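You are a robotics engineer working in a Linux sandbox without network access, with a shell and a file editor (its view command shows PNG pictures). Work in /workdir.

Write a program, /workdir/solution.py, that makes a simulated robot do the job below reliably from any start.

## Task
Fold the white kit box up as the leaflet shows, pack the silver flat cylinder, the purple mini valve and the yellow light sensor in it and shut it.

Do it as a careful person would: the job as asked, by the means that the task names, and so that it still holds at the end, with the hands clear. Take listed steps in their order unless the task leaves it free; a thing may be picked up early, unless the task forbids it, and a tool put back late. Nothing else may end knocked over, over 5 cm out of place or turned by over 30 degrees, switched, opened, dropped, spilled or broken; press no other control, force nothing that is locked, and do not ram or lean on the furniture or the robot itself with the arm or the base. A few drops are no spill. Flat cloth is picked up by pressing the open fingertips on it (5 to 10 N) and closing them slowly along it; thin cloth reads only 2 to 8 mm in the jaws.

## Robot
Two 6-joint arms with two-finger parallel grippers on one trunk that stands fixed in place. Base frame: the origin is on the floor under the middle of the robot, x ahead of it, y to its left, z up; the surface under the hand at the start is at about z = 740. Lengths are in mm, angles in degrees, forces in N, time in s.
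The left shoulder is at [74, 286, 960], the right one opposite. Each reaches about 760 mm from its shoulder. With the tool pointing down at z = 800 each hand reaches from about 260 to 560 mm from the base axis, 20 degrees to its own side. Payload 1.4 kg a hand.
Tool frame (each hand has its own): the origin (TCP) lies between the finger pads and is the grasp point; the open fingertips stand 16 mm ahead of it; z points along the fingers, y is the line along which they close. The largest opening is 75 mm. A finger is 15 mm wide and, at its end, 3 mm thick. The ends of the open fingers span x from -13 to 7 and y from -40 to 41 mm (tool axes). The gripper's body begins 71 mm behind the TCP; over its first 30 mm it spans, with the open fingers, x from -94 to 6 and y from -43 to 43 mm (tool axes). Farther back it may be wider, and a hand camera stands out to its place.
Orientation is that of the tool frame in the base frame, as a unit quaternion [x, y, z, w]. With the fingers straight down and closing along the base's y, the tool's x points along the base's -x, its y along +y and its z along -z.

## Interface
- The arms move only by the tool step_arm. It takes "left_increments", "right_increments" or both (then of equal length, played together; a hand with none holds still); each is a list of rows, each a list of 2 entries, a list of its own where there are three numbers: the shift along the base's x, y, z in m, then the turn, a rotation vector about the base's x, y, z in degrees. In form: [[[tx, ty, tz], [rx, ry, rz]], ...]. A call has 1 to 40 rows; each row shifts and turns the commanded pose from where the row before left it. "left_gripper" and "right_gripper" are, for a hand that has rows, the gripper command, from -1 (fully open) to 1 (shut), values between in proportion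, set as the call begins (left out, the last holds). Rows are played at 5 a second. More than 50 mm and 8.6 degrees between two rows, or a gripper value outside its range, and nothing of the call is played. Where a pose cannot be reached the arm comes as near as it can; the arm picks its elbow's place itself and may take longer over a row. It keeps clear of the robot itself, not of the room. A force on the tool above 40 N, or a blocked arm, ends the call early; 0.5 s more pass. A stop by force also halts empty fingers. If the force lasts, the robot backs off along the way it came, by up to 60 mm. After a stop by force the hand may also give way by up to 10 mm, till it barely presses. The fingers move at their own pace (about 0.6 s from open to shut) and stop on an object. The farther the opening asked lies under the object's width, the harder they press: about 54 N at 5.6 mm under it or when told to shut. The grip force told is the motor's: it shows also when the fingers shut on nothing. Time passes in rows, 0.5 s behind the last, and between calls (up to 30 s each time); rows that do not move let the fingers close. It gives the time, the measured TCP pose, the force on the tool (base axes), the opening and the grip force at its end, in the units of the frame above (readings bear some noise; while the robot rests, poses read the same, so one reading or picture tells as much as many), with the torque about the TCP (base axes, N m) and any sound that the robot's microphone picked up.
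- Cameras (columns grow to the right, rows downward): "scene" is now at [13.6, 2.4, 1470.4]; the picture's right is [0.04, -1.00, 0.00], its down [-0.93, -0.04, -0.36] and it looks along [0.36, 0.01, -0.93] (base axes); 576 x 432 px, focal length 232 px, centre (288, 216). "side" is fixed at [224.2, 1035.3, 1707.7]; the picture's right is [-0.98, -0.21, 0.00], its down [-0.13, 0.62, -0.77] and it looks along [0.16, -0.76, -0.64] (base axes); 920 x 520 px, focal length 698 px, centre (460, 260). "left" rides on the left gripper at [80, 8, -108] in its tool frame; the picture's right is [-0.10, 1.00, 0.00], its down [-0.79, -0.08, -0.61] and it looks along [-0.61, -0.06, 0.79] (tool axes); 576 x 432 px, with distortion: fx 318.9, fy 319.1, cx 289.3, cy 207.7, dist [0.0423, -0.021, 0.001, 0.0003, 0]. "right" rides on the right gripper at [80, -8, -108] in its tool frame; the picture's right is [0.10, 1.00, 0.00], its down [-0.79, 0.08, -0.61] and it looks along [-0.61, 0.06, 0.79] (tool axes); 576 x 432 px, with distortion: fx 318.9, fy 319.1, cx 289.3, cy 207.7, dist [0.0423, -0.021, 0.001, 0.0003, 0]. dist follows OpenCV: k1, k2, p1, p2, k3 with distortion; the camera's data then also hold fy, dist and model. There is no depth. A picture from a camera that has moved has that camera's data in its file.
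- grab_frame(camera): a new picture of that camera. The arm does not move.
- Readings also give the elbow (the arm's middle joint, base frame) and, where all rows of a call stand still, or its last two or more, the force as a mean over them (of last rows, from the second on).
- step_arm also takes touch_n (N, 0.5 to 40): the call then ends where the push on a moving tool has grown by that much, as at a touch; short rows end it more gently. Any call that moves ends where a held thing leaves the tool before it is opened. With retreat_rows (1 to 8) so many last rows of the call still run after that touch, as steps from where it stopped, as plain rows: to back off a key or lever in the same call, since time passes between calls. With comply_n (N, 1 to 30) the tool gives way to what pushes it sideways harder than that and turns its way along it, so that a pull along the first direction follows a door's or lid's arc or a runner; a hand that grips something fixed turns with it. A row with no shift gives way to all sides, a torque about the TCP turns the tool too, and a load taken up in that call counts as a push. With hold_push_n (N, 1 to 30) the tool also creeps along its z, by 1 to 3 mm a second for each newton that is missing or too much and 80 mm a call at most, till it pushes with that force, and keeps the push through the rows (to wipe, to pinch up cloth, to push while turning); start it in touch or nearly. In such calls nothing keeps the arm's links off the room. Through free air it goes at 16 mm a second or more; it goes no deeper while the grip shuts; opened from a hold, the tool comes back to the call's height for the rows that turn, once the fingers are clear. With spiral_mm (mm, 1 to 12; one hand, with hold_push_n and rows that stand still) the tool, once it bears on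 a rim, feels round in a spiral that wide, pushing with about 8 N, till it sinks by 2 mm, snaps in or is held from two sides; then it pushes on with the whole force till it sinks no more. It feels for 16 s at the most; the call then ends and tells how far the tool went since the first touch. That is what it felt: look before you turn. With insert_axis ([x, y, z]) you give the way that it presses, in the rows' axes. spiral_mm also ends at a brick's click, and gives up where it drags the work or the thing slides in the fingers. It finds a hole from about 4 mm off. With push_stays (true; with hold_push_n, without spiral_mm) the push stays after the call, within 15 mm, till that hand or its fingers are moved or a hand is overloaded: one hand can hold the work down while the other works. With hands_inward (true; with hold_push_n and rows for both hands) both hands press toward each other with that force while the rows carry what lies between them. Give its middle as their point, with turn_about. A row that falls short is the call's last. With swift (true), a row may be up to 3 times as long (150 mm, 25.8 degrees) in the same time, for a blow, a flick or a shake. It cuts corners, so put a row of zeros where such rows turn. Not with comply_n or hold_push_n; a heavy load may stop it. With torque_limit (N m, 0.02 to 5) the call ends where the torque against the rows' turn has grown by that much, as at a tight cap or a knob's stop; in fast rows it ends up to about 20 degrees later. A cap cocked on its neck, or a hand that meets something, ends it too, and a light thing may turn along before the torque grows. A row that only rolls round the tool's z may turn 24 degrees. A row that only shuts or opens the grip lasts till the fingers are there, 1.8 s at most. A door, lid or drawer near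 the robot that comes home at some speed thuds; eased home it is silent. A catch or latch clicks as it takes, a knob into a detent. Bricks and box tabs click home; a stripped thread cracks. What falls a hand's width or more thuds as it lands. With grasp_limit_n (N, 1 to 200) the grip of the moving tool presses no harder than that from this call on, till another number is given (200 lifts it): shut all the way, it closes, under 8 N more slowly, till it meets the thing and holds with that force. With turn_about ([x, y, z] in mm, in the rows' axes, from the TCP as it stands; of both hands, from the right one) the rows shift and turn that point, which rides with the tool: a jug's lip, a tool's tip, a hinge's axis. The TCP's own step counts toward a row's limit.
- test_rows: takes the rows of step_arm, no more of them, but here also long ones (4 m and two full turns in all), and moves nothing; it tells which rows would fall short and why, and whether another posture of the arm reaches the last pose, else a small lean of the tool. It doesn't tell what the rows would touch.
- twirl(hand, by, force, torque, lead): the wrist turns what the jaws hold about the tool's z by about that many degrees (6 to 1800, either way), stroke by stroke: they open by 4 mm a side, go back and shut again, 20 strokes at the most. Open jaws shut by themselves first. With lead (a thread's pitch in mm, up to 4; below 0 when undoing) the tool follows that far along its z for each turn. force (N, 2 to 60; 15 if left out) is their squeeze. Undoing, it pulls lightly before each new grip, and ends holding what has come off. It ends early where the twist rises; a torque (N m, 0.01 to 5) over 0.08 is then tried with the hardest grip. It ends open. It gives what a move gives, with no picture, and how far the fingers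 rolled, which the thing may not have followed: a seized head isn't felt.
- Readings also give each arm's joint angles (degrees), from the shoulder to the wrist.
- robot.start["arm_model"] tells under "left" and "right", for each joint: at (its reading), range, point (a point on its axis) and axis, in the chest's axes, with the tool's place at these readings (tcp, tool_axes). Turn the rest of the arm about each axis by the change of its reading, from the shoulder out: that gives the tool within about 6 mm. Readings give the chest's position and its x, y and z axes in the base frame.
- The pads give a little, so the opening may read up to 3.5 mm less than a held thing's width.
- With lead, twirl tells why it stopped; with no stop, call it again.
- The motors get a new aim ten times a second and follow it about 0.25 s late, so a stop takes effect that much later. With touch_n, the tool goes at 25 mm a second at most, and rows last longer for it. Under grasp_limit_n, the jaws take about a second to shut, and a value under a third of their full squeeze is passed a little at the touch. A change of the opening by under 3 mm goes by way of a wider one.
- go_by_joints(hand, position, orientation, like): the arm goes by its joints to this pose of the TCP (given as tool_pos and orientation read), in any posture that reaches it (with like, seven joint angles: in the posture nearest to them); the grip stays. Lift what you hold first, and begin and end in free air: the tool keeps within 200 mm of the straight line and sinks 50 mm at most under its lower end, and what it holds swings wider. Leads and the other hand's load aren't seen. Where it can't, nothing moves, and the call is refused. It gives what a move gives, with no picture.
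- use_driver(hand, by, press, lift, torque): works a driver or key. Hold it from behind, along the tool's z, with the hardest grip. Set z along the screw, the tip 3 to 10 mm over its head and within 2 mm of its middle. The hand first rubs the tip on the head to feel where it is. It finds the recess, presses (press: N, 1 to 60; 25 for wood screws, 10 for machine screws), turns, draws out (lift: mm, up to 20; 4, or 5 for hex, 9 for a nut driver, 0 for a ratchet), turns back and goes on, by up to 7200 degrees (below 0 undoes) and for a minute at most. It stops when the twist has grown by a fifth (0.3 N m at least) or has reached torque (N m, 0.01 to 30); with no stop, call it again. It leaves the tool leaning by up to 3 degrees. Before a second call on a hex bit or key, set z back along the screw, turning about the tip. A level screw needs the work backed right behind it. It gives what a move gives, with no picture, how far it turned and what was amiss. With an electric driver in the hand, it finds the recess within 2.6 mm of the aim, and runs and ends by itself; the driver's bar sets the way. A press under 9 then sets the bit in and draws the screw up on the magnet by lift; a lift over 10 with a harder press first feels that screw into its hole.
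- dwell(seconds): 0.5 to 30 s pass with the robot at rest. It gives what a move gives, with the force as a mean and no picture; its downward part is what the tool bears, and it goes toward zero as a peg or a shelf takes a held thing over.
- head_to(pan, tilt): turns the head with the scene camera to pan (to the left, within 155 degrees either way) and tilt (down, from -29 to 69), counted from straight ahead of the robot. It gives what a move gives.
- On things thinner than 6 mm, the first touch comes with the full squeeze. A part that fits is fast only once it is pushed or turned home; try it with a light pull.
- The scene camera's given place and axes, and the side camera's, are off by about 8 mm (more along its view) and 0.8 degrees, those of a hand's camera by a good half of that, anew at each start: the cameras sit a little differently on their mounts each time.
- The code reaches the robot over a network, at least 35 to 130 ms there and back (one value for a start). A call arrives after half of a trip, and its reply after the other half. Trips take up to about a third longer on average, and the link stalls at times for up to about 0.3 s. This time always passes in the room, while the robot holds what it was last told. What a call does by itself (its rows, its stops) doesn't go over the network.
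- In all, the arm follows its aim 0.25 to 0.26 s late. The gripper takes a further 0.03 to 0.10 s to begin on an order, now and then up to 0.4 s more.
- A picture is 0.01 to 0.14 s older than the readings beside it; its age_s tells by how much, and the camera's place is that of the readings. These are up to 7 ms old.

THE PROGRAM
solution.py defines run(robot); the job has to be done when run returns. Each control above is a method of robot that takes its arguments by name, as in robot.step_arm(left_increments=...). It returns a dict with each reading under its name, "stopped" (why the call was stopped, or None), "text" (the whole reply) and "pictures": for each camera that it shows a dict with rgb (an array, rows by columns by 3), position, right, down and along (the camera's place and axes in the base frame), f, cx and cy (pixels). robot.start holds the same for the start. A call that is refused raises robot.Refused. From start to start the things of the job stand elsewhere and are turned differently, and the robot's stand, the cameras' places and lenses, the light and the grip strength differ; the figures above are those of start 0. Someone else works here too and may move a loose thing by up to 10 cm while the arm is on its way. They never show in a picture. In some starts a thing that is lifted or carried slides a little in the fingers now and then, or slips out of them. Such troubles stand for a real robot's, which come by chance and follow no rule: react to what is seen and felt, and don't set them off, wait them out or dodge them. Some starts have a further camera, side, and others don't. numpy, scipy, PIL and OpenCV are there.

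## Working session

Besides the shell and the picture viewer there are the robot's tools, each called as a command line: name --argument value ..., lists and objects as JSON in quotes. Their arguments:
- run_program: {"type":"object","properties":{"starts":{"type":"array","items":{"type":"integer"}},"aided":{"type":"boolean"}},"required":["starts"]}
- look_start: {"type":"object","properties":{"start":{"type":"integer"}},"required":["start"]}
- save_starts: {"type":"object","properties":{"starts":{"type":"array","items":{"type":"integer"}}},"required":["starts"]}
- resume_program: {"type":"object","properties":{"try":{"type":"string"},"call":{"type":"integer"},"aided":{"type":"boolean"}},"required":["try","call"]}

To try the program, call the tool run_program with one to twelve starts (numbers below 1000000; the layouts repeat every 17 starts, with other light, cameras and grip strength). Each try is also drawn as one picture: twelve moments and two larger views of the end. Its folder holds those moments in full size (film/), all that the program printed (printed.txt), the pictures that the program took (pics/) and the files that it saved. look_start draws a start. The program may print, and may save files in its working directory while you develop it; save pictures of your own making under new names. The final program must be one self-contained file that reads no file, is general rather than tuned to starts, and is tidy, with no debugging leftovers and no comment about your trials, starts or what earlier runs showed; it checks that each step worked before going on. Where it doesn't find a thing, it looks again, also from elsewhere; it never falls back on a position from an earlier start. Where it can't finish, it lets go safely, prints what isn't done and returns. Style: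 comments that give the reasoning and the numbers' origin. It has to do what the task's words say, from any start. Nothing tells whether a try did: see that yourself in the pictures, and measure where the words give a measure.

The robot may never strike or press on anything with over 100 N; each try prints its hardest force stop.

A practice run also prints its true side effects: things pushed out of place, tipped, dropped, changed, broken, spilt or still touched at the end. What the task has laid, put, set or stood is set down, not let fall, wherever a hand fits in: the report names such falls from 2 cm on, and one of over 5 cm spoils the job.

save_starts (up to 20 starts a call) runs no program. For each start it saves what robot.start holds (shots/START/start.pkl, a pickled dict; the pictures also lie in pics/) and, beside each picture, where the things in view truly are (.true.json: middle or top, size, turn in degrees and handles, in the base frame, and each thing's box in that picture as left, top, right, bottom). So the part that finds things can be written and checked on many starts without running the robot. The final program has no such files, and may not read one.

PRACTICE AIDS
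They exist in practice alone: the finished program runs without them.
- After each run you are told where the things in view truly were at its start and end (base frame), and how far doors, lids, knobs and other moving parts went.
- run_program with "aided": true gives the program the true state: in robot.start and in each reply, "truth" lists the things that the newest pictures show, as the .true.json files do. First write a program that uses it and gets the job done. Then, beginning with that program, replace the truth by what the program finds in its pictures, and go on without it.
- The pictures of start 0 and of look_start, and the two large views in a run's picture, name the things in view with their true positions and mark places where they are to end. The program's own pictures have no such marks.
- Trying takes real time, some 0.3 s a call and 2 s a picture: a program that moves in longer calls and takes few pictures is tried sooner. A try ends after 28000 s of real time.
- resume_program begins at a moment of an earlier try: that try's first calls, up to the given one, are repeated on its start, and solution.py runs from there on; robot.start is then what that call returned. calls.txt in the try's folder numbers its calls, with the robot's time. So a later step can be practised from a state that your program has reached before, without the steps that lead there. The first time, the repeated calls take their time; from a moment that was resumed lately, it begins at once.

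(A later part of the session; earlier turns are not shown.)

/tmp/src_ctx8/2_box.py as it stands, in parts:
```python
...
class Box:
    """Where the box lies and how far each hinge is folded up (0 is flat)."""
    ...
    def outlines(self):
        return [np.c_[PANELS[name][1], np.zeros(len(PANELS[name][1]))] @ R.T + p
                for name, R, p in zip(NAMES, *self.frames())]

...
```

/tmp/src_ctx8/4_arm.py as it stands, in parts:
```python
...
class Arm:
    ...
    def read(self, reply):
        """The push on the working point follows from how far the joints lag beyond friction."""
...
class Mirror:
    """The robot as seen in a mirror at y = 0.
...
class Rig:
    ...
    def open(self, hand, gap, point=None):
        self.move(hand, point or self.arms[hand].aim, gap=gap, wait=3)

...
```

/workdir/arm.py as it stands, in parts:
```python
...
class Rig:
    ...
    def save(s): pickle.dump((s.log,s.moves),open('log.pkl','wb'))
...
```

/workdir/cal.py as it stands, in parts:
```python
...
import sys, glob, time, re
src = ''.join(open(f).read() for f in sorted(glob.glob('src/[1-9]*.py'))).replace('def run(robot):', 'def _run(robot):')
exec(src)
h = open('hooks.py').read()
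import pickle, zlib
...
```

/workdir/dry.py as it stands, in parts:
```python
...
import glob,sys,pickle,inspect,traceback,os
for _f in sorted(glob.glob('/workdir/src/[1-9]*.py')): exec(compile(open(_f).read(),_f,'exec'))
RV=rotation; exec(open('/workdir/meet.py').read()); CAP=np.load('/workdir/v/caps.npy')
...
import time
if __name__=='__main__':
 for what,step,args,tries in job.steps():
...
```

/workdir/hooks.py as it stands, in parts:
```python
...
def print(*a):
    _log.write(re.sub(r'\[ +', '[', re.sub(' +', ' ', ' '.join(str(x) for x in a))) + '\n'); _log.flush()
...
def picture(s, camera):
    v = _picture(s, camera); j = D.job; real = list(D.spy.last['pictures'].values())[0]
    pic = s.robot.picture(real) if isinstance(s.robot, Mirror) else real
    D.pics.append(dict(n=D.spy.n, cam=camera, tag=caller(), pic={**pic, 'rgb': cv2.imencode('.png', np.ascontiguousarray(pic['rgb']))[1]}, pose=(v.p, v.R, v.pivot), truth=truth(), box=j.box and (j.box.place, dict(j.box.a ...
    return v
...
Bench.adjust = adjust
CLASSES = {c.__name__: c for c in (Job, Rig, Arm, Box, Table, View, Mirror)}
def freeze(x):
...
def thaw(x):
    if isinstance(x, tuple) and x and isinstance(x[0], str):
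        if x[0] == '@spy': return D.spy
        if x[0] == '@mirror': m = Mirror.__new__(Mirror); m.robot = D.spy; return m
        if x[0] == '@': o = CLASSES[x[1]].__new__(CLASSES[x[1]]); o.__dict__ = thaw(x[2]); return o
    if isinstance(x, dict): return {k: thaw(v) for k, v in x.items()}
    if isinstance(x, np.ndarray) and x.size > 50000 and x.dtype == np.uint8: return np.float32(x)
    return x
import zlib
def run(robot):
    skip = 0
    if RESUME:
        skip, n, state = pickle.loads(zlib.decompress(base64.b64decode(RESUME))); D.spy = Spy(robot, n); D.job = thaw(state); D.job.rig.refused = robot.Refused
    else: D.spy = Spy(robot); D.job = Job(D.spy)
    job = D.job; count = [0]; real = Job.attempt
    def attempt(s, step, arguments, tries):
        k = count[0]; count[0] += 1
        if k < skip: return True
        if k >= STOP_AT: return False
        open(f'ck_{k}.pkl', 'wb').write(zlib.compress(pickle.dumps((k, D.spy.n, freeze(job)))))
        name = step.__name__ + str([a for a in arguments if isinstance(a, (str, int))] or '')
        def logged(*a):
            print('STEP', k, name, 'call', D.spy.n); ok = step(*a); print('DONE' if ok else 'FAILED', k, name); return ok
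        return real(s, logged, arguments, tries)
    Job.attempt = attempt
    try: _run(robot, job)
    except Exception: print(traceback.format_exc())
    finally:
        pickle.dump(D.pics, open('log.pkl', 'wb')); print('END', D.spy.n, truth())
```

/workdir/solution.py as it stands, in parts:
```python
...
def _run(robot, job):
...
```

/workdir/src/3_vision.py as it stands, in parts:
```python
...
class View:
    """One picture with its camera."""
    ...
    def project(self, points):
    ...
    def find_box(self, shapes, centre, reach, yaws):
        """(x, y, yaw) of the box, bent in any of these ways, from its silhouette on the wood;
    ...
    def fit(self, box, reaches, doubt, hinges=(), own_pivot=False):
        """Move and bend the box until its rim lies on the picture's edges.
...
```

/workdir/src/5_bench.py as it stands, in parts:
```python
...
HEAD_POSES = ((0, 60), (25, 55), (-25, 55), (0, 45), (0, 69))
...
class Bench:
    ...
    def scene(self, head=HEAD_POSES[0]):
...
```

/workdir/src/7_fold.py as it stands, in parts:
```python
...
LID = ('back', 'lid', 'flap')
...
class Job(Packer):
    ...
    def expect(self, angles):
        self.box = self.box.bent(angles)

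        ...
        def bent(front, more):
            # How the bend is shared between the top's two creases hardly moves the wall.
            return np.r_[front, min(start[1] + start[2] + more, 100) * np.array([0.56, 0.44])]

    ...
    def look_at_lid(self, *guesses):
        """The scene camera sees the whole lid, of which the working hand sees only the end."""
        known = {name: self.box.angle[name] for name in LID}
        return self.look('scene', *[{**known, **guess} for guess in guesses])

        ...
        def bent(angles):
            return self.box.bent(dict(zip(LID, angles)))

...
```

View /workdir/v/a.png

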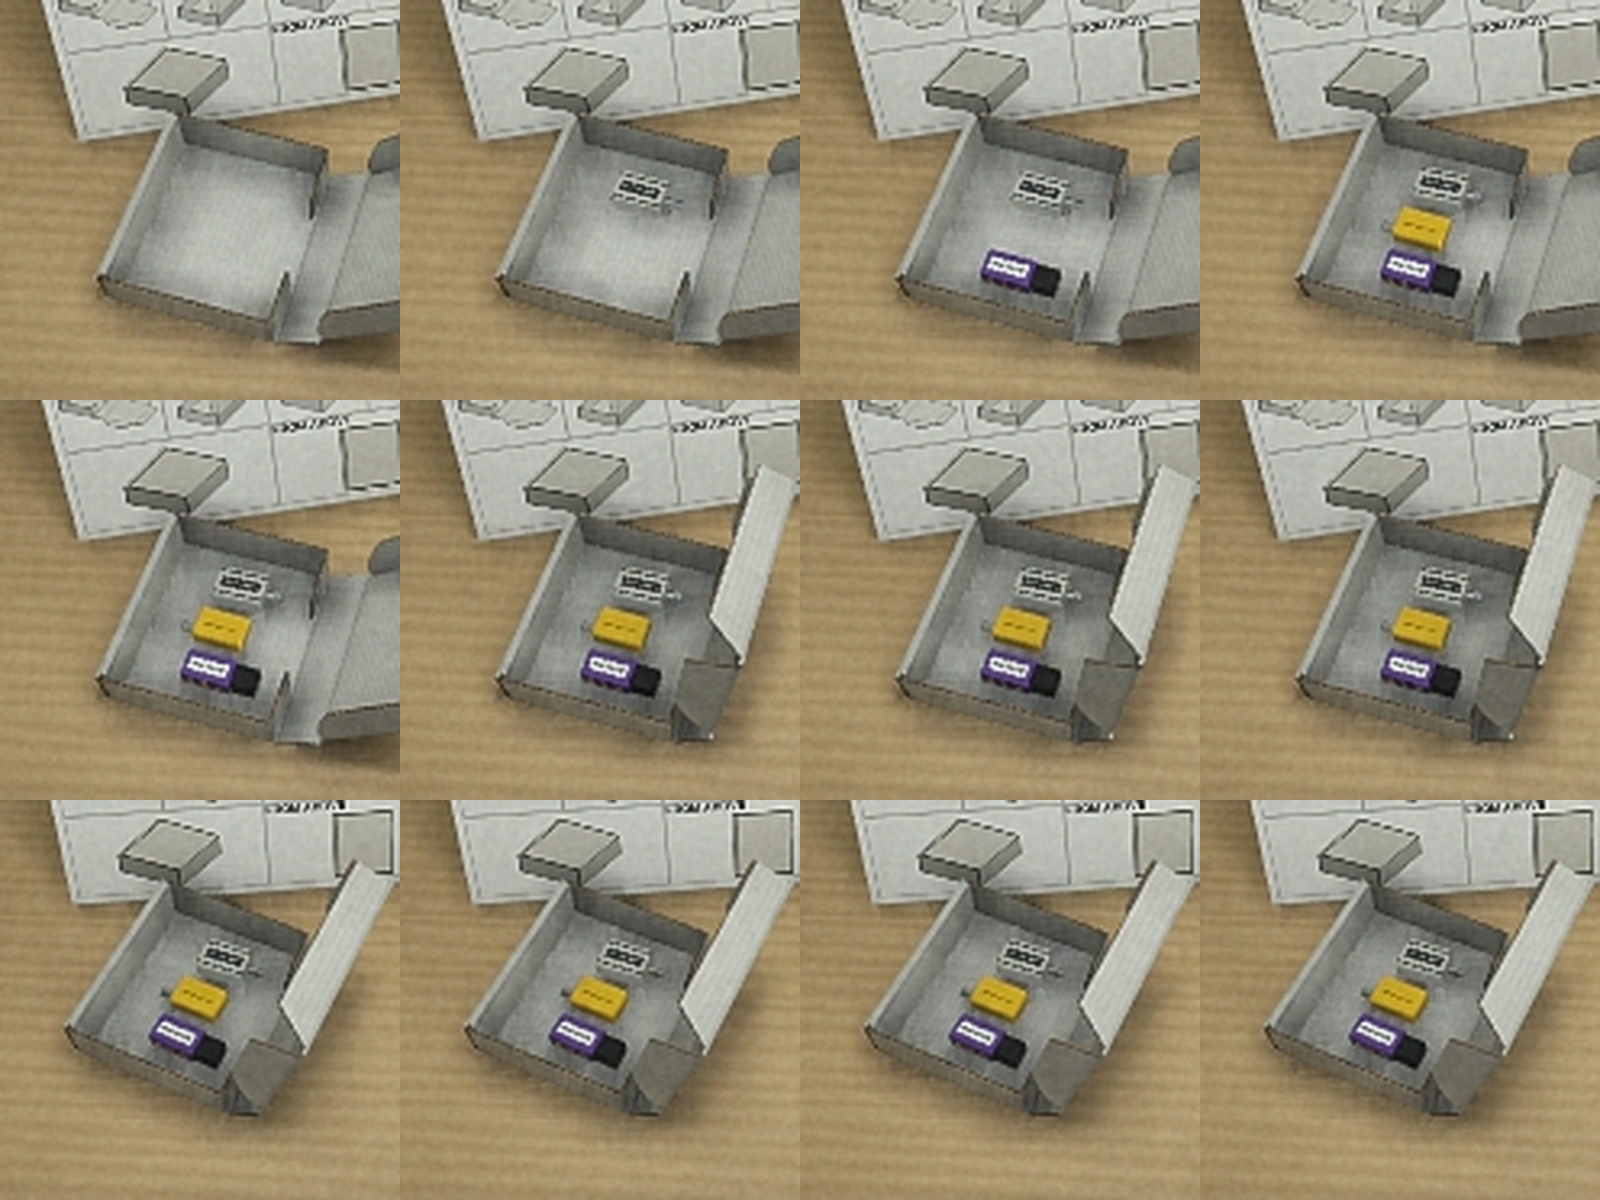

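```bash
cd /workdir && cat src/3_vision.py | sed -n 1,215p
```

```text
# ---------------------------------------------------------------------------------------------
# Pictures
# ---------------------------------------------------------------------------------------------

# name: (colour class, length, width and height of the part's body, without rod or plug)
PARTS = {'silver flat cylinder': ('metal', (50, 36, 19)),
         'purple mini valve': ('purple', (70, 25, 18)),
         'yellow light sensor': ('yellow', (50, 32, 18))}


def block(xs, ys, zs):
    return np.array(list(product(xs, ys, zs)), float)


class View:
    """One picture with its camera."""

    def __init__(self, picture):
        self.p = np.array(picture['position'], float)
        u, _, vt = np.linalg.svd(np.transpose([picture[k] for k in ('right', 'down', 'along')]))
        self.R = u @ vt
        self.pivot = self.p         # the point about which the camera's axes are uncertain
        self.focal = np.array([picture['f'], picture.get('fy', picture['f'])], float)
        self.centre = np.array([picture['cx'], picture['cy']], float)
        self.distortion = np.array(picture.get('dist', np.zeros(5)), float)
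        rgb = cv2.GaussianBlur(np.float32(picture['rgb']), (0, 0), 0.7)
        self.light = rgb.max(2)
        # Blue less some red is high on the card and low on wood and on the card's brown cuts.
        self.white = (rgb[..., 2] - rgb[..., 0] / 2) / (cv2.blur(self.light, (11, 11)) + 20)
        # The grippers and the robot's plate are broad black patches; a cut edge is a thin one.
        black = np.uint8(self.light < 0.36 * np.percentile(self.light, 95))
        broad = cv2.morphologyEx(black, cv2.MORPH_OPEN, np.ones((9, 9), np.uint8))
        self.hidden = cv2.dilate(broad, np.ones((7, 7), np.uint8)) > 0
        self.colour = self.classify(np.log(rgb + 4))

    @staticmethod
    def classify(log_rgb):
        """Colour classes, from log ratios to the table's wood, which takes out light and cast.

        Against the wood, blue over green reads +0.27 on card and metal, +0.7 on the valve and
        -1.0 on the sensor; the card is 0.24 brighter.
        """
        red, green, blue = np.moveaxis(log_rgb, 2, 0)
        red, blue = red - green, blue - green
        wood = (abs(red - 0.15) < 0.12) & (abs(blue + 0.36) < 0.17) & (green > 4.2)
        if wood.sum() > 500:
            red, green, blue = (each - np.median(each[wood]) for each in (red, green, blue))
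        else:
            red, green, blue = red - 0.13, green - 5.1, blue + 0.32
        purple = (blue > 0.48) & (red > -0.08)
        neutral = (blue > 0.13) & ~purple
        return {'wood': (abs(blue + 0.03) < 0.16) & (abs(red) < 0.15) & (green > -0.8),
                'yellow': blue < -0.45, 'purple': purple,
                'card': neutral & (green > -0.2), 'grey': neutral & (green <= -0.2),
                'black': green < -0.8}

    def project(self, points):
        X = (points - self.p) @ self.R
        depth = np.maximum(X[..., 2], 1e-3)
        x, y = X[..., 0] / depth, X[..., 1] / depth
        r = np.minimum(x * x + y * y, 2.5)
        k1, k2, p1, p2, k3 = self.distortion
        radial = 1 + r * (k1 + r * (k2 + r * k3))
        return self.centre + self.focal * np.stack(
            [x * radial + 2 * p1 * x * y + p2 * (r + 2 * x * x),
             y * radial + p1 * (r + 2 * y * y) + 2 * p2 * x * y], -1)

    def on_table(self, image, xs, ys):
        """The image as it falls on the table top: rows are xs, columns ys."""
        x, y = np.meshgrid(xs, ys, indexing='ij')
        pixels = np.float32(np.clip(self.project(np.dstack([x, y, 0 * x + TABLE])), -9, 9999))
        return cv2.remap(np.float32(image), pixels[..., 0], pixels[..., 1], cv2.INTER_LINEAR)

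    def search(self, score, solids, centre, reach, yaws, step, ring, allowed=None):
        """Slide a thing's silhouette over the table. Returns the best (x, y, yaw) and its worth.

        solids are sets of points whose hulls make up the thing, about its foot's middle. The
        worth is the score inside the silhouette, less that in a ring round it, per area.
        """
        shadows = []
        for yaw in yaws:
            rays = [solid @ rot_z(yaw).T + [*centre, TABLE] - self.p for solid in solids]
            shadows.append([(self.p + ray * (TABLE - self.p[2]) / ray[:, 2:])[:, :2] - centre
                            for ray in rays])
        ring = int(np.ceil(ring / step))
        half = int(max(abs(s).max() for each in shadows for s in each) / step) + ring + 1
        span = int(reach / step)
        line = step * np.arange(-span - half, span + half + 1)
        field = self.on_table(score, centre[0] + line, centre[1] + line)
        x, y = np.meshgrid(*(middle + line[half:-half] for middle in centre), indexing='ij')
        barred = 0 if allowed is None else 9 * ~allowed(x, y)
        best = (-np.inf, None)
        for yaw, shadow in zip(yaws, shadows):
            mask = np.zeros((2 * half + 1,) * 2, np.float32)
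            for points in shadow:
                corners = np.int32(np.round(16 * (points[:, ::-1] / step + half)))
                cv2.fillConvexPoly(mask, cv2.convexHull(corners), 1, shift=4)
            template = 2 * mask - cv2.dilate(mask, np.ones((2 * ring + 1,) * 2, np.uint8))
            worth = cv2.matchTemplate(field, template, cv2.TM_CCORR) / mask.sum() - barred
            k = np.unravel_index(worth.argmax(), worth.shape)
            if worth[k] > best[0]:
                best = (worth[k], np.array([x[k], y[k], yaw]))
        return best[1], best[0]

    def find_box(self, shapes, centre, reach, yaws):
        """(x, y, yaw) of the box, bent in any of these ways, from its silhouette on the wood;
        None if it isn't there."""
        score = 1.0 * (self.colour['card'] | self.colour['grey']) - self.colour['wood']
        found = []
        for angles in shapes:
            solids = [points - UP * TABLE for points in Box(0, 0, 0, angles).outlines()]
            found.append((*self.search(score * ~self.hidden, solids, centre, reach, yaws, 4, 16),
                          angles))
        place, worth, angles = max(found, key=lambda each: each[1])
        if worth < 0.6:
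            return None
        doubt = [10, 10, 0.01, 0.01, 0.01, 4]
        return self.fit(Box(*place, angles), (6, 4, 3), doubt, own_pivot=True).box.place

    def find_plain(self, sizes, centre, reach, allowed, ignore):
        """Fallen on its side or back, the cylinder is only a grey patch with wood all round it."""
        long, wide, high = sizes
        score = (1.0 * (self.colour['card'] | self.colour['grey']) - self.colour['wood']) * ~ignore
        found = []
        for across, top in ((high, wide), (wide, high)):
            solids = [block((-long / 2, long / 2), (-across / 2, across / 2), (top - 2, top))]
            rough = self.search(score, solids, centre, reach, range(0, 180, 15), 3, 6, allowed)[0]
            found.append(self.search(score, solids, rough[:2], 45, range(0, 180, 5), 1.5, 6))
        place, worth = max(found, key=lambda each: each[1])
        return place if worth > 1.1 else None

    def find_part(self, name, centre, reach, allowed=None, ignore=np.False_, fallen=False):
        """(x, y, yaw) of a part's body within reach of centre; None if it isn't there."""
        colour, (long, wide, high) = PARTS[name]
        c = self.colour

        def filtered(mask, how, width):
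            pixels = int(width * self.focal[0] / length(self.p - [*centre, TABLE])) | 1
            kernel = cv2.getStructuringElement(cv2.MORPH_ELLIPSE, (max(pixels, 3),) * 2)
            return cv2.morphologyEx(np.uint8(mask), how, kernel) > 0

        foreign = np.any([c[k] for k in ('wood', 'yellow', 'purple') if k != colour], 0)
        if colour == 'metal':
            # Metal is as grey as card in the shade, but its black grooves lie under 10 mm apart.
            contrast = cv2.morphologyEx(np.log(self.light + 4), cv2.MORPH_GRADIENT, np.ones((3, 3)))
            own = filtered(contrast > 0.2, cv2.MORPH_CLOSE, 10) & ~foreign
            score = rough_score = 1.3 * own - 0.3 - 0.7 * foreign
            # The cylinder's sides mirror the table, so only its top and its rod are seen.
            solids = [block((-long / 2, long / 2), (-wide / 2, wide / 2), (high - 2, high)),
                      block((long / 2, long / 2 + 18), (-4, 4), (6, 14))]
        else:
            # The valve's black coil and its label count toward its silhouette; the robot doesn't.
            own = c[colour]
            coil = c['black'] & ~filtered(c['black'], cv2.MORPH_OPEN, 36) & (colour == 'purple')
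            score = 1.0 * (filtered(own, cv2.MORPH_CLOSE, 16) | coil) - foreign
            rough_score = score / 5 + 0.8 * own
            solids = [block((-long / 2, long / 2), (-wide / 2, wide / 2), (0, high))]
        rough, worth = self.search(rough_score * ~ignore, solids, centre, reach,
                                   range(0, 180 * len(solids), 15), 3, 6, allowed)
        # Stripes alone are worth up to 0.75 on the valve's label or among the box's walls.
        if worth < (0.28 if colour != 'metal' else 0.8 if reach > 50 else 0.55):
            if fallen and colour == 'metal':
                return self.find_plain((long, wide, high), centre, reach, allowed, ignore)
            return None
        yaws = rough[2] + np.arange(-24, 25, 3)
        return self.search(score * ~ignore, solids, rough[:2], 18, yaws, 1, 6)[0]

    def visible_rim(self, box):
        """The rim points at which this camera should see white end: their numbers, their pixels
        and normals that point away from the white."""
        R, p = box.frames()
        points = box.rim(np.arange(len(RIM_AT)))
        rays = (self.p - points) / length(self.p - points)[:, None]
        up = R[RIM_PANEL, :, 2] * RIM_FACE[:, None]
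        out = np.einsum('nij,nj->ni', R[RIM_PANEL], RIM_OUT)
        face = (up * rays).sum(1) > 0.12
        cut = (RIM_BEYOND < 0) & ((out * rays).sum(1) > 0.2)
        # A crease shows as an edge only where the panel beyond it is turned away.
        ends = (RIM_BEYOND < 0) | ((R[RIM_BEYOND, :, 2] * rays).sum(1) * RIM_FACE < 0)
        pixels = self.project(points)
        inside = ((pixels > 3) & (pixels < np.array(self.light.shape[::-1]) - 4)).all(1)
        seen = np.nonzero((face & ends | cut) & inside & ((points - self.p) @ self.R[:, 2] > 40))[0]
        seen = seen[~self.hidden[tuple(np.int32(pixels[seen, ::-1].T + 0.5))]]
        covered, backed = np.zeros((2, len(seen)), bool)
        for i, (normals, offsets) in enumerate(HULLS):
            a, b = (self.p - p[i]) @ R[i], (points[seen] - p[i]) @ R[i]
            share = a[2] / (a[2] - b[:, 2] + 1e-9)
            hit = a[:2] + (b[:, :2] - a[:2]) * share[:, None]
            meets = ((hit @ normals.T - offsets).max(1) < 1) & (RIM_PANEL[seen] != i) & (share > 0)
            covered |= meets & (share < 1)
            backed |= meets & (share > 1) & (RIM_BEYOND[seen] != i)
        # A brown cut stands out against card on either side; a white face against the table.
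        seen = seen[~covered & np.where(backed, cut[seen], face[seen])]
        points, pixels, up, out = points[seen], pixels[seen], up[seen], out[seen]
        along = self.project(points + np.cross(up, out)) - pixels
        normal = np.c_[along[:, 1], -along[:, 0]] / (length(along)[:, None] + 1e-9)
        away = self.project(points + np.where(cut[seen, None], -up, out)) - pixels
        return seen, pixels, normal * np.sign((away * normal).sum(1))[:, None]

    def match(self, box, reach):
        """For each visible rim point, the place within reach pixels where the white ends."""
        numbers, pixels, normals = self.visible_rim(box)
        steps = np.arange(-reach - 1, reach + 1.01, 0.5)
        rays = (pixels[:, None] + steps[None, :, None] * normals[:, None])[..., ::-1].T
        white = map_coordinates(self.white, rays, order=1, cval=np.nan).T
        drop = np.nan_to_num(white[:, :-4] - white[:, 4:])
        drop[map_coordinates(self.hidden, rays, order=0).T[:, 2:-2]] = 0
        steps = steps[2:-2]
        # Among clear edges the nearest is taken rather than the strongest.
        merit = np.minimum(drop, 0.2 + drop / 10) * (1 - 0.3 * (steps / reach)**2)
        k = np.clip(merit.argmax(1), 1, len(steps) - 2)
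        a, b, c = (drop[np.arange(len(k)), k + d] for d in (-1, 0, 1))
        offset = steps[k] + 0.5 * np.clip(0.5 * (a - c) / np.minimum(a - 2 * b + c, -1e-6), -1, 1)
        found = b > 0.05
        return numbers[found], (pixels + offset[:, None] * normals)[found], normals[found], numbers
```

```bash
cd /workdir && export OMP_NUM_THREADS=1 && cat > t99.py <<'E'
import glob,json,pickle,zlib,sys
from PIL import Image
src=''.join(open(f).read() for f in sorted(glob.glob('src/[1-9]*.py')))
exec(src.replace('def run(robot):','def _run(robot):')); H=open('hooks.py').read()
exec(H[H.index('CLASSES ='):H.index('import zlib')].replace('D.spy','None'))
class Spy: pass
np.set_printoptions(precision=1,suppress=True)
def load(run,k): return thaw(pickle.loads(zlib.decompress(open(f'runs/{run}/ck_{k}.pkl','rb').read()))[2])
def pic(run,n,mirror):
    j=json.load(open(f'runs/{run}/pics/{n}_scene.json')); j={k:np.array(v) if isinstance(v,list) else v for k,v in j.items()}
    j['rgb']=np.array(Image.open(f'runs/{run}/pics/{n}_scene.png').convert('RGB'))
    return Mirror.picture(Mirror,j) if mirror else j
def feed(job,p):
    job.head=HEAD_POSES[0]; job.park=lambda *a:None; job.rig.picture=lambda c:View(p)
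if __name__=='__main__':
    job=load('072_start99',25); job.bends=[*SPRUNG,SHUT]
    feed(job,pic('071_start99',536,1)); job.look_at_lid({},*SPRUNG); print(job.box.place,[round(job.box.angle[n]) for n in LID])
    for a,b in ((576,579),(628,631),(636,639)):
        job.expect(SPRUNG[-1])
        feed(job,pic('071_start99',a,1)); job.find_box(); print('find',job.box.place)
        feed(job,pic('071_start99',b,1))
        try: job.look_at_lid({},*SPRUNG); print('look',job.box.place,[round(job.box.angle[n]) for n in LID])
        except Setback as e: print(e)
E
python3 t99.py
```

```text
[ 413.1 -106.4   15.6] [24, 20, 58]
find [404.6 -78.9  16.1]
look [406.  -80.   15.6] [43, 47, 59]
find [ 431.1 -102.1   25.8]
the box is not where it was
find [ 452.1 -146.1   23.7]
look [ 447.2 -134.    23.9] [38, 36, 57]
```

```bash
cd /workdir && export OMP_NUM_THREADS=1 && sed -n 215,297p src/3_vision.py && cat > t99b.py <<'E'
exec(open('t99.py').read().split("if __name__")[0])
job=load('072_start99',25); job.bends=[*SPRUNG,SHUT]
feed(job,pic('071_start99',536,1)); job.look_at_lid({},*SPRUNG); true=job.box.place; print(true,{k:round(v) for k,v in job.box.angle.items()})
feed(job,pic('071_start99',579,1)); v=job.scene()
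ims=[]
def draw(box):
    im=np.ascontiguousarray(cv2.resize(pic('071_start99',579,1)['rgb'],None,fx=4,fy=4,interpolation=cv2.INTER_CUBIC))
    for o in box.outlines(): cv2.polylines(im,[np.int32((v.project(o)+.5)*4-.5)],True,(255,0,0),1)
    x,y=np.int32(v.project(np.r_[true[:2],760])*4); return im[y-260:y+200,x-260:x+200]
for place in (true,[406,-80,15.6]):
  best=None
  for b in (25,35,47,58):
    for l in (25,35,47,58):
        f=v.fit(Box(*place,job.box.bent(dict(back=b,lid=l,flap=62)).angle),(5,3,2,2),[6,6,1.5,.3,.3,2,8,8,8],['back','flap','lid'])
        print(b,l,f.box.place,[round(f.box.angle[n]) for n in LID],len(f.hits),len(f.sought),round(f.support))
        if best is None or f.support>best.support: best=f
  ims.append(draw(best.box))
score = 1.0 * (v.colour['card'] | v.colour['grey']) - v.colour['wood']
x,y=np.int32(v.project(np.r_[true[:2],760])*4)
ims.append(np.dstack([cv2.resize(np.uint8(127+127*score*~v.hidden),None,fx=4,fy=4,interpolation=0)[y-260:y+200,x-260:x+200]]*3))
Image.fromarray(np.hstack(ims)).save('v/a.png')
E
python3 t99b.py
```

```text
        return numbers[found], (pixels + offset[:, None] * normals)[found], normals[found], numbers

    def fit(self, box, reaches, doubt, hinges=(), own_pivot=False):
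        """Move and bend the box until its rim lies on the picture's edges.

        doubt holds the expected errors of the shift, the turn and each hinge.
        """
        pivot = box.p if own_pivot else self.pivot
        change = np.zeros(6 + len(hinges))
        weight = prior = np.diag(1 / np.square(doubt))
        hits = sought = np.zeros(0, int)
        for reach in reaches:
            numbers, pixels, normals, sought = self.match(box.moved(change, pivot, hinges), reach)
            if len(numbers) < 8:
                break

            def misses(trial):
                shown = self.project(box.moved(trial, pivot, hinges).rim(numbers))
                return ((shown - pixels) * normals).sum(1)

            miss, step = misses(change), np.zeros(len(change))
            slope = 20 * np.transpose([misses(change + d) - miss for d in np.eye(len(change)) / 20])
            for _ in range(6):      # least squares, reweighted against false matches
                trust = 0.25 / (max(0.5, reach / 5)**2 + (miss + slope @ step)**2)
                weight = slope.T @ (trust[:, None] * slope) + prior
                step = -np.linalg.solve(weight, slope.T @ (trust * miss) + prior @ change)
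            change = change + step
            hits = numbers[abs(miss + slope @ step) < 1.2]
        return Fit(box.moved(change, pivot, hinges), np.linalg.inv(weight), hits, sought)


class Fit:
    """A box fitted to a picture, with the numbers of the rim points sought and found."""

    def __init__(self, box, covariance, hits, sought):
        self.box, self.covariance, self.hits, self.sought = box, covariance, hits, sought
        self.share = len(hits) / max(len(sought), 1)
        self.support = len(hits) - 0.35 * len(sought)


class Table:
    """What the scene camera shows of the table: its near edge, bare wood and what stands behind."""
    XS, YS = np.arange(120, 1000, 4.0), np.arange(-800, 800, 4.0)

    def __init__(self, view, box):
        wood = view.on_table(view.colour['wood'], self.XS, self.YS) > 0.5
        card = np.zeros(wood.shape, np.uint8)
        for outline in box.outlines():
            corners = (outline[:, 1::-1] - [self.YS[0], self.XS[0]]) / 4
            cv2.fillConvexPoly(card, cv2.convexHull(np.int32(corners + 0.5)), 1)
        # Whatever is smaller than 90 mm one way is a loose part, and the table goes on under it.
        top = cv2.morphologyEx(np.uint8(wood) | card, cv2.MORPH_OPEN, np.ones((3, 3), np.uint8))
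        top = cv2.morphologyEx(top, cv2.MORPH_CLOSE, np.ones((15, 15), np.uint8))
        pieces = label(top)[0]
        self.top = pieces == np.bincount(pieces[card > 0]).argmax()
        first = self.top.argmax(0)
        # The table's front face adds 7 mm of wood. Where the robot's plate hides the near edge,
        # this is the plate's rim, which errs safe.
        self.edge = np.median(self.XS[first[self.top.any(0) & (abs(self.YS) < 420)]]) + 7
        self.top[self.XS < self.edge] = False
        start = np.searchsorted(self.XS, self.edge + 40)
        ends = np.argmin(np.vstack([self.top[start:], np.zeros(len(self.YS), bool)]), 0)
        far = np.where(ends > 10, self.XS[start + ends - 1], 999)
        self.far = minimum_filter1d(median_filter(far, 15), 5)
        self.inland = 4 * cv2.distanceTransform(np.uint8(self.top), cv2.DIST_L2, 5)

    def inside(self, x, y):
        """How far inside the free table top a place lies."""
        return map_coordinates(self.inland, [(np.atleast_1d(x) - self.XS[0]) / 4,
                                             (np.atleast_1d(y) - self.YS[0]) / 4], order=1)

    def clearance(self, points):
        """How near the points come to the leaflet, which leans back 27 degrees, or to the plate.

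        The robot's plate reaches to x = 160 between z = 816 and 866; the robot refuses to bring a
        hand nearer to it than about 20 mm.
        """
        x, y, z = points.T
        leaflet = (np.interp(y, self.YS, self.far) + 0.45 * (z - TABLE) - x).min()
        plate = np.hypot(np.maximum(x - 160, 0), np.maximum(abs(z - 841) - 25, 0))
        return min(leaflet, np.hypot(plate, np.maximum(abs(y) - 435, 0)).min() - 20)


[ 413.1 -106.4   15.6] {'base': 0, 'back': 24, 'lid': 20, 'flap': 58, 'front': 90, 'top': 82, 'inner': 98, 'side+': 84, 'front ear+': 90, 'back ear+': 91, 'wing+': 89, 'side-': 87, 'front ear-': 90, 'back ear-': 91, 'wing-': 90}
25 25 [ 413.8 -106.6   15.2] [31, 24, 62] 198 646 -28
25 35 [ 413.8 -106.6   15.1] [28, 30, 62] 198 645 -28
25 47 [ 413.8 -106.6   15.1] [30, 41, 63] 228 602 17
25 58 [ 413.5 -106.2   15.4] [33, 50, 52] 309 497 135
35 25 [ 413.7 -106.6   15.3] [36, 24, 62] 202 646 -24
35 35 [ 413.6 -106.7   15.4] [50, 20, 48] 254 604 43
35 47 [ 413.7 -106.2   15.8] [38, 44, 53] 327 511 148
35 58 [ 413.7 -106.5   15.3] [35, 48, 53] 285 469 121
47 25 [ 413.5 -106.6   15.5] [51, 21, 33] 271 602 60
47 35 [ 413.6 -106.3   15.6] [39, 43, 54] 302 491 130
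47 47 [ 413.5 -106.    15.7] [37, 63, 64] 208 409 65
47 58 [ 413.4 -105.9   15.6] [39, 62, 61] 214 408 71
58 25 [ 413.7 -106.5   15.7] [42, 40, 55] 296 492 124
58 35 [ 413.2 -105.9   15.5] [43, 58, 64] 196 409 53
58 47 [ 413.3 -105.9   15.5] [42, 59, 63] 197 408 54
58 58 [ 413.5 -106.    15.5] [41, 86, 64] 199 388 63
25 25 [406.4 -80.2  14.8] [25, 25, 62] 96 648 -131
25 35 [406.4 -80.2  14.8] [25, 35, 62] 96 645 -130
25 47 [406.4 -80.2  14.8] [25, 47, 62] 96 616 -120
25 58 [406.4 -80.3  15. ] [24, 57, 63] 126 542 -64
35 25 [406.5 -80.3  14.8] [41, 30, 61] 111 645 -115
35 35 [406.4 -80.3  14.8] [37, 36, 62] 99 602 -112
35 47 [406.4 -80.3  15. ] [36, 44, 62] 123 545 -68
35 58 [406.3 -80.2  15.2] [37, 54, 56] 165 379 32
47 25 [406.4 -80.3  15.1] [49, 27, 63] 128 589 -78
47 35 [406.4 -80.3  15. ] [45, 32, 62] 130 587 -75
47 47 [406.1 -80.   15.5] [42, 48, 59] 166 377 34
47 58 [407.  -81.2  14.6] [69, 36, 67] 156 403 15
58 25 [405.8 -80.1  16.1] [52, 35, 64] 163 380 30
58 35 [406.  -80.1  15.8] [48, 40, 63] 163 377 31
58 47 [406.6 -80.5  15. ] [71, 34, 67] 153 402 12
58 58 [406.7 -80.6  14.9] [71, 40, 63] 151 396 12
```

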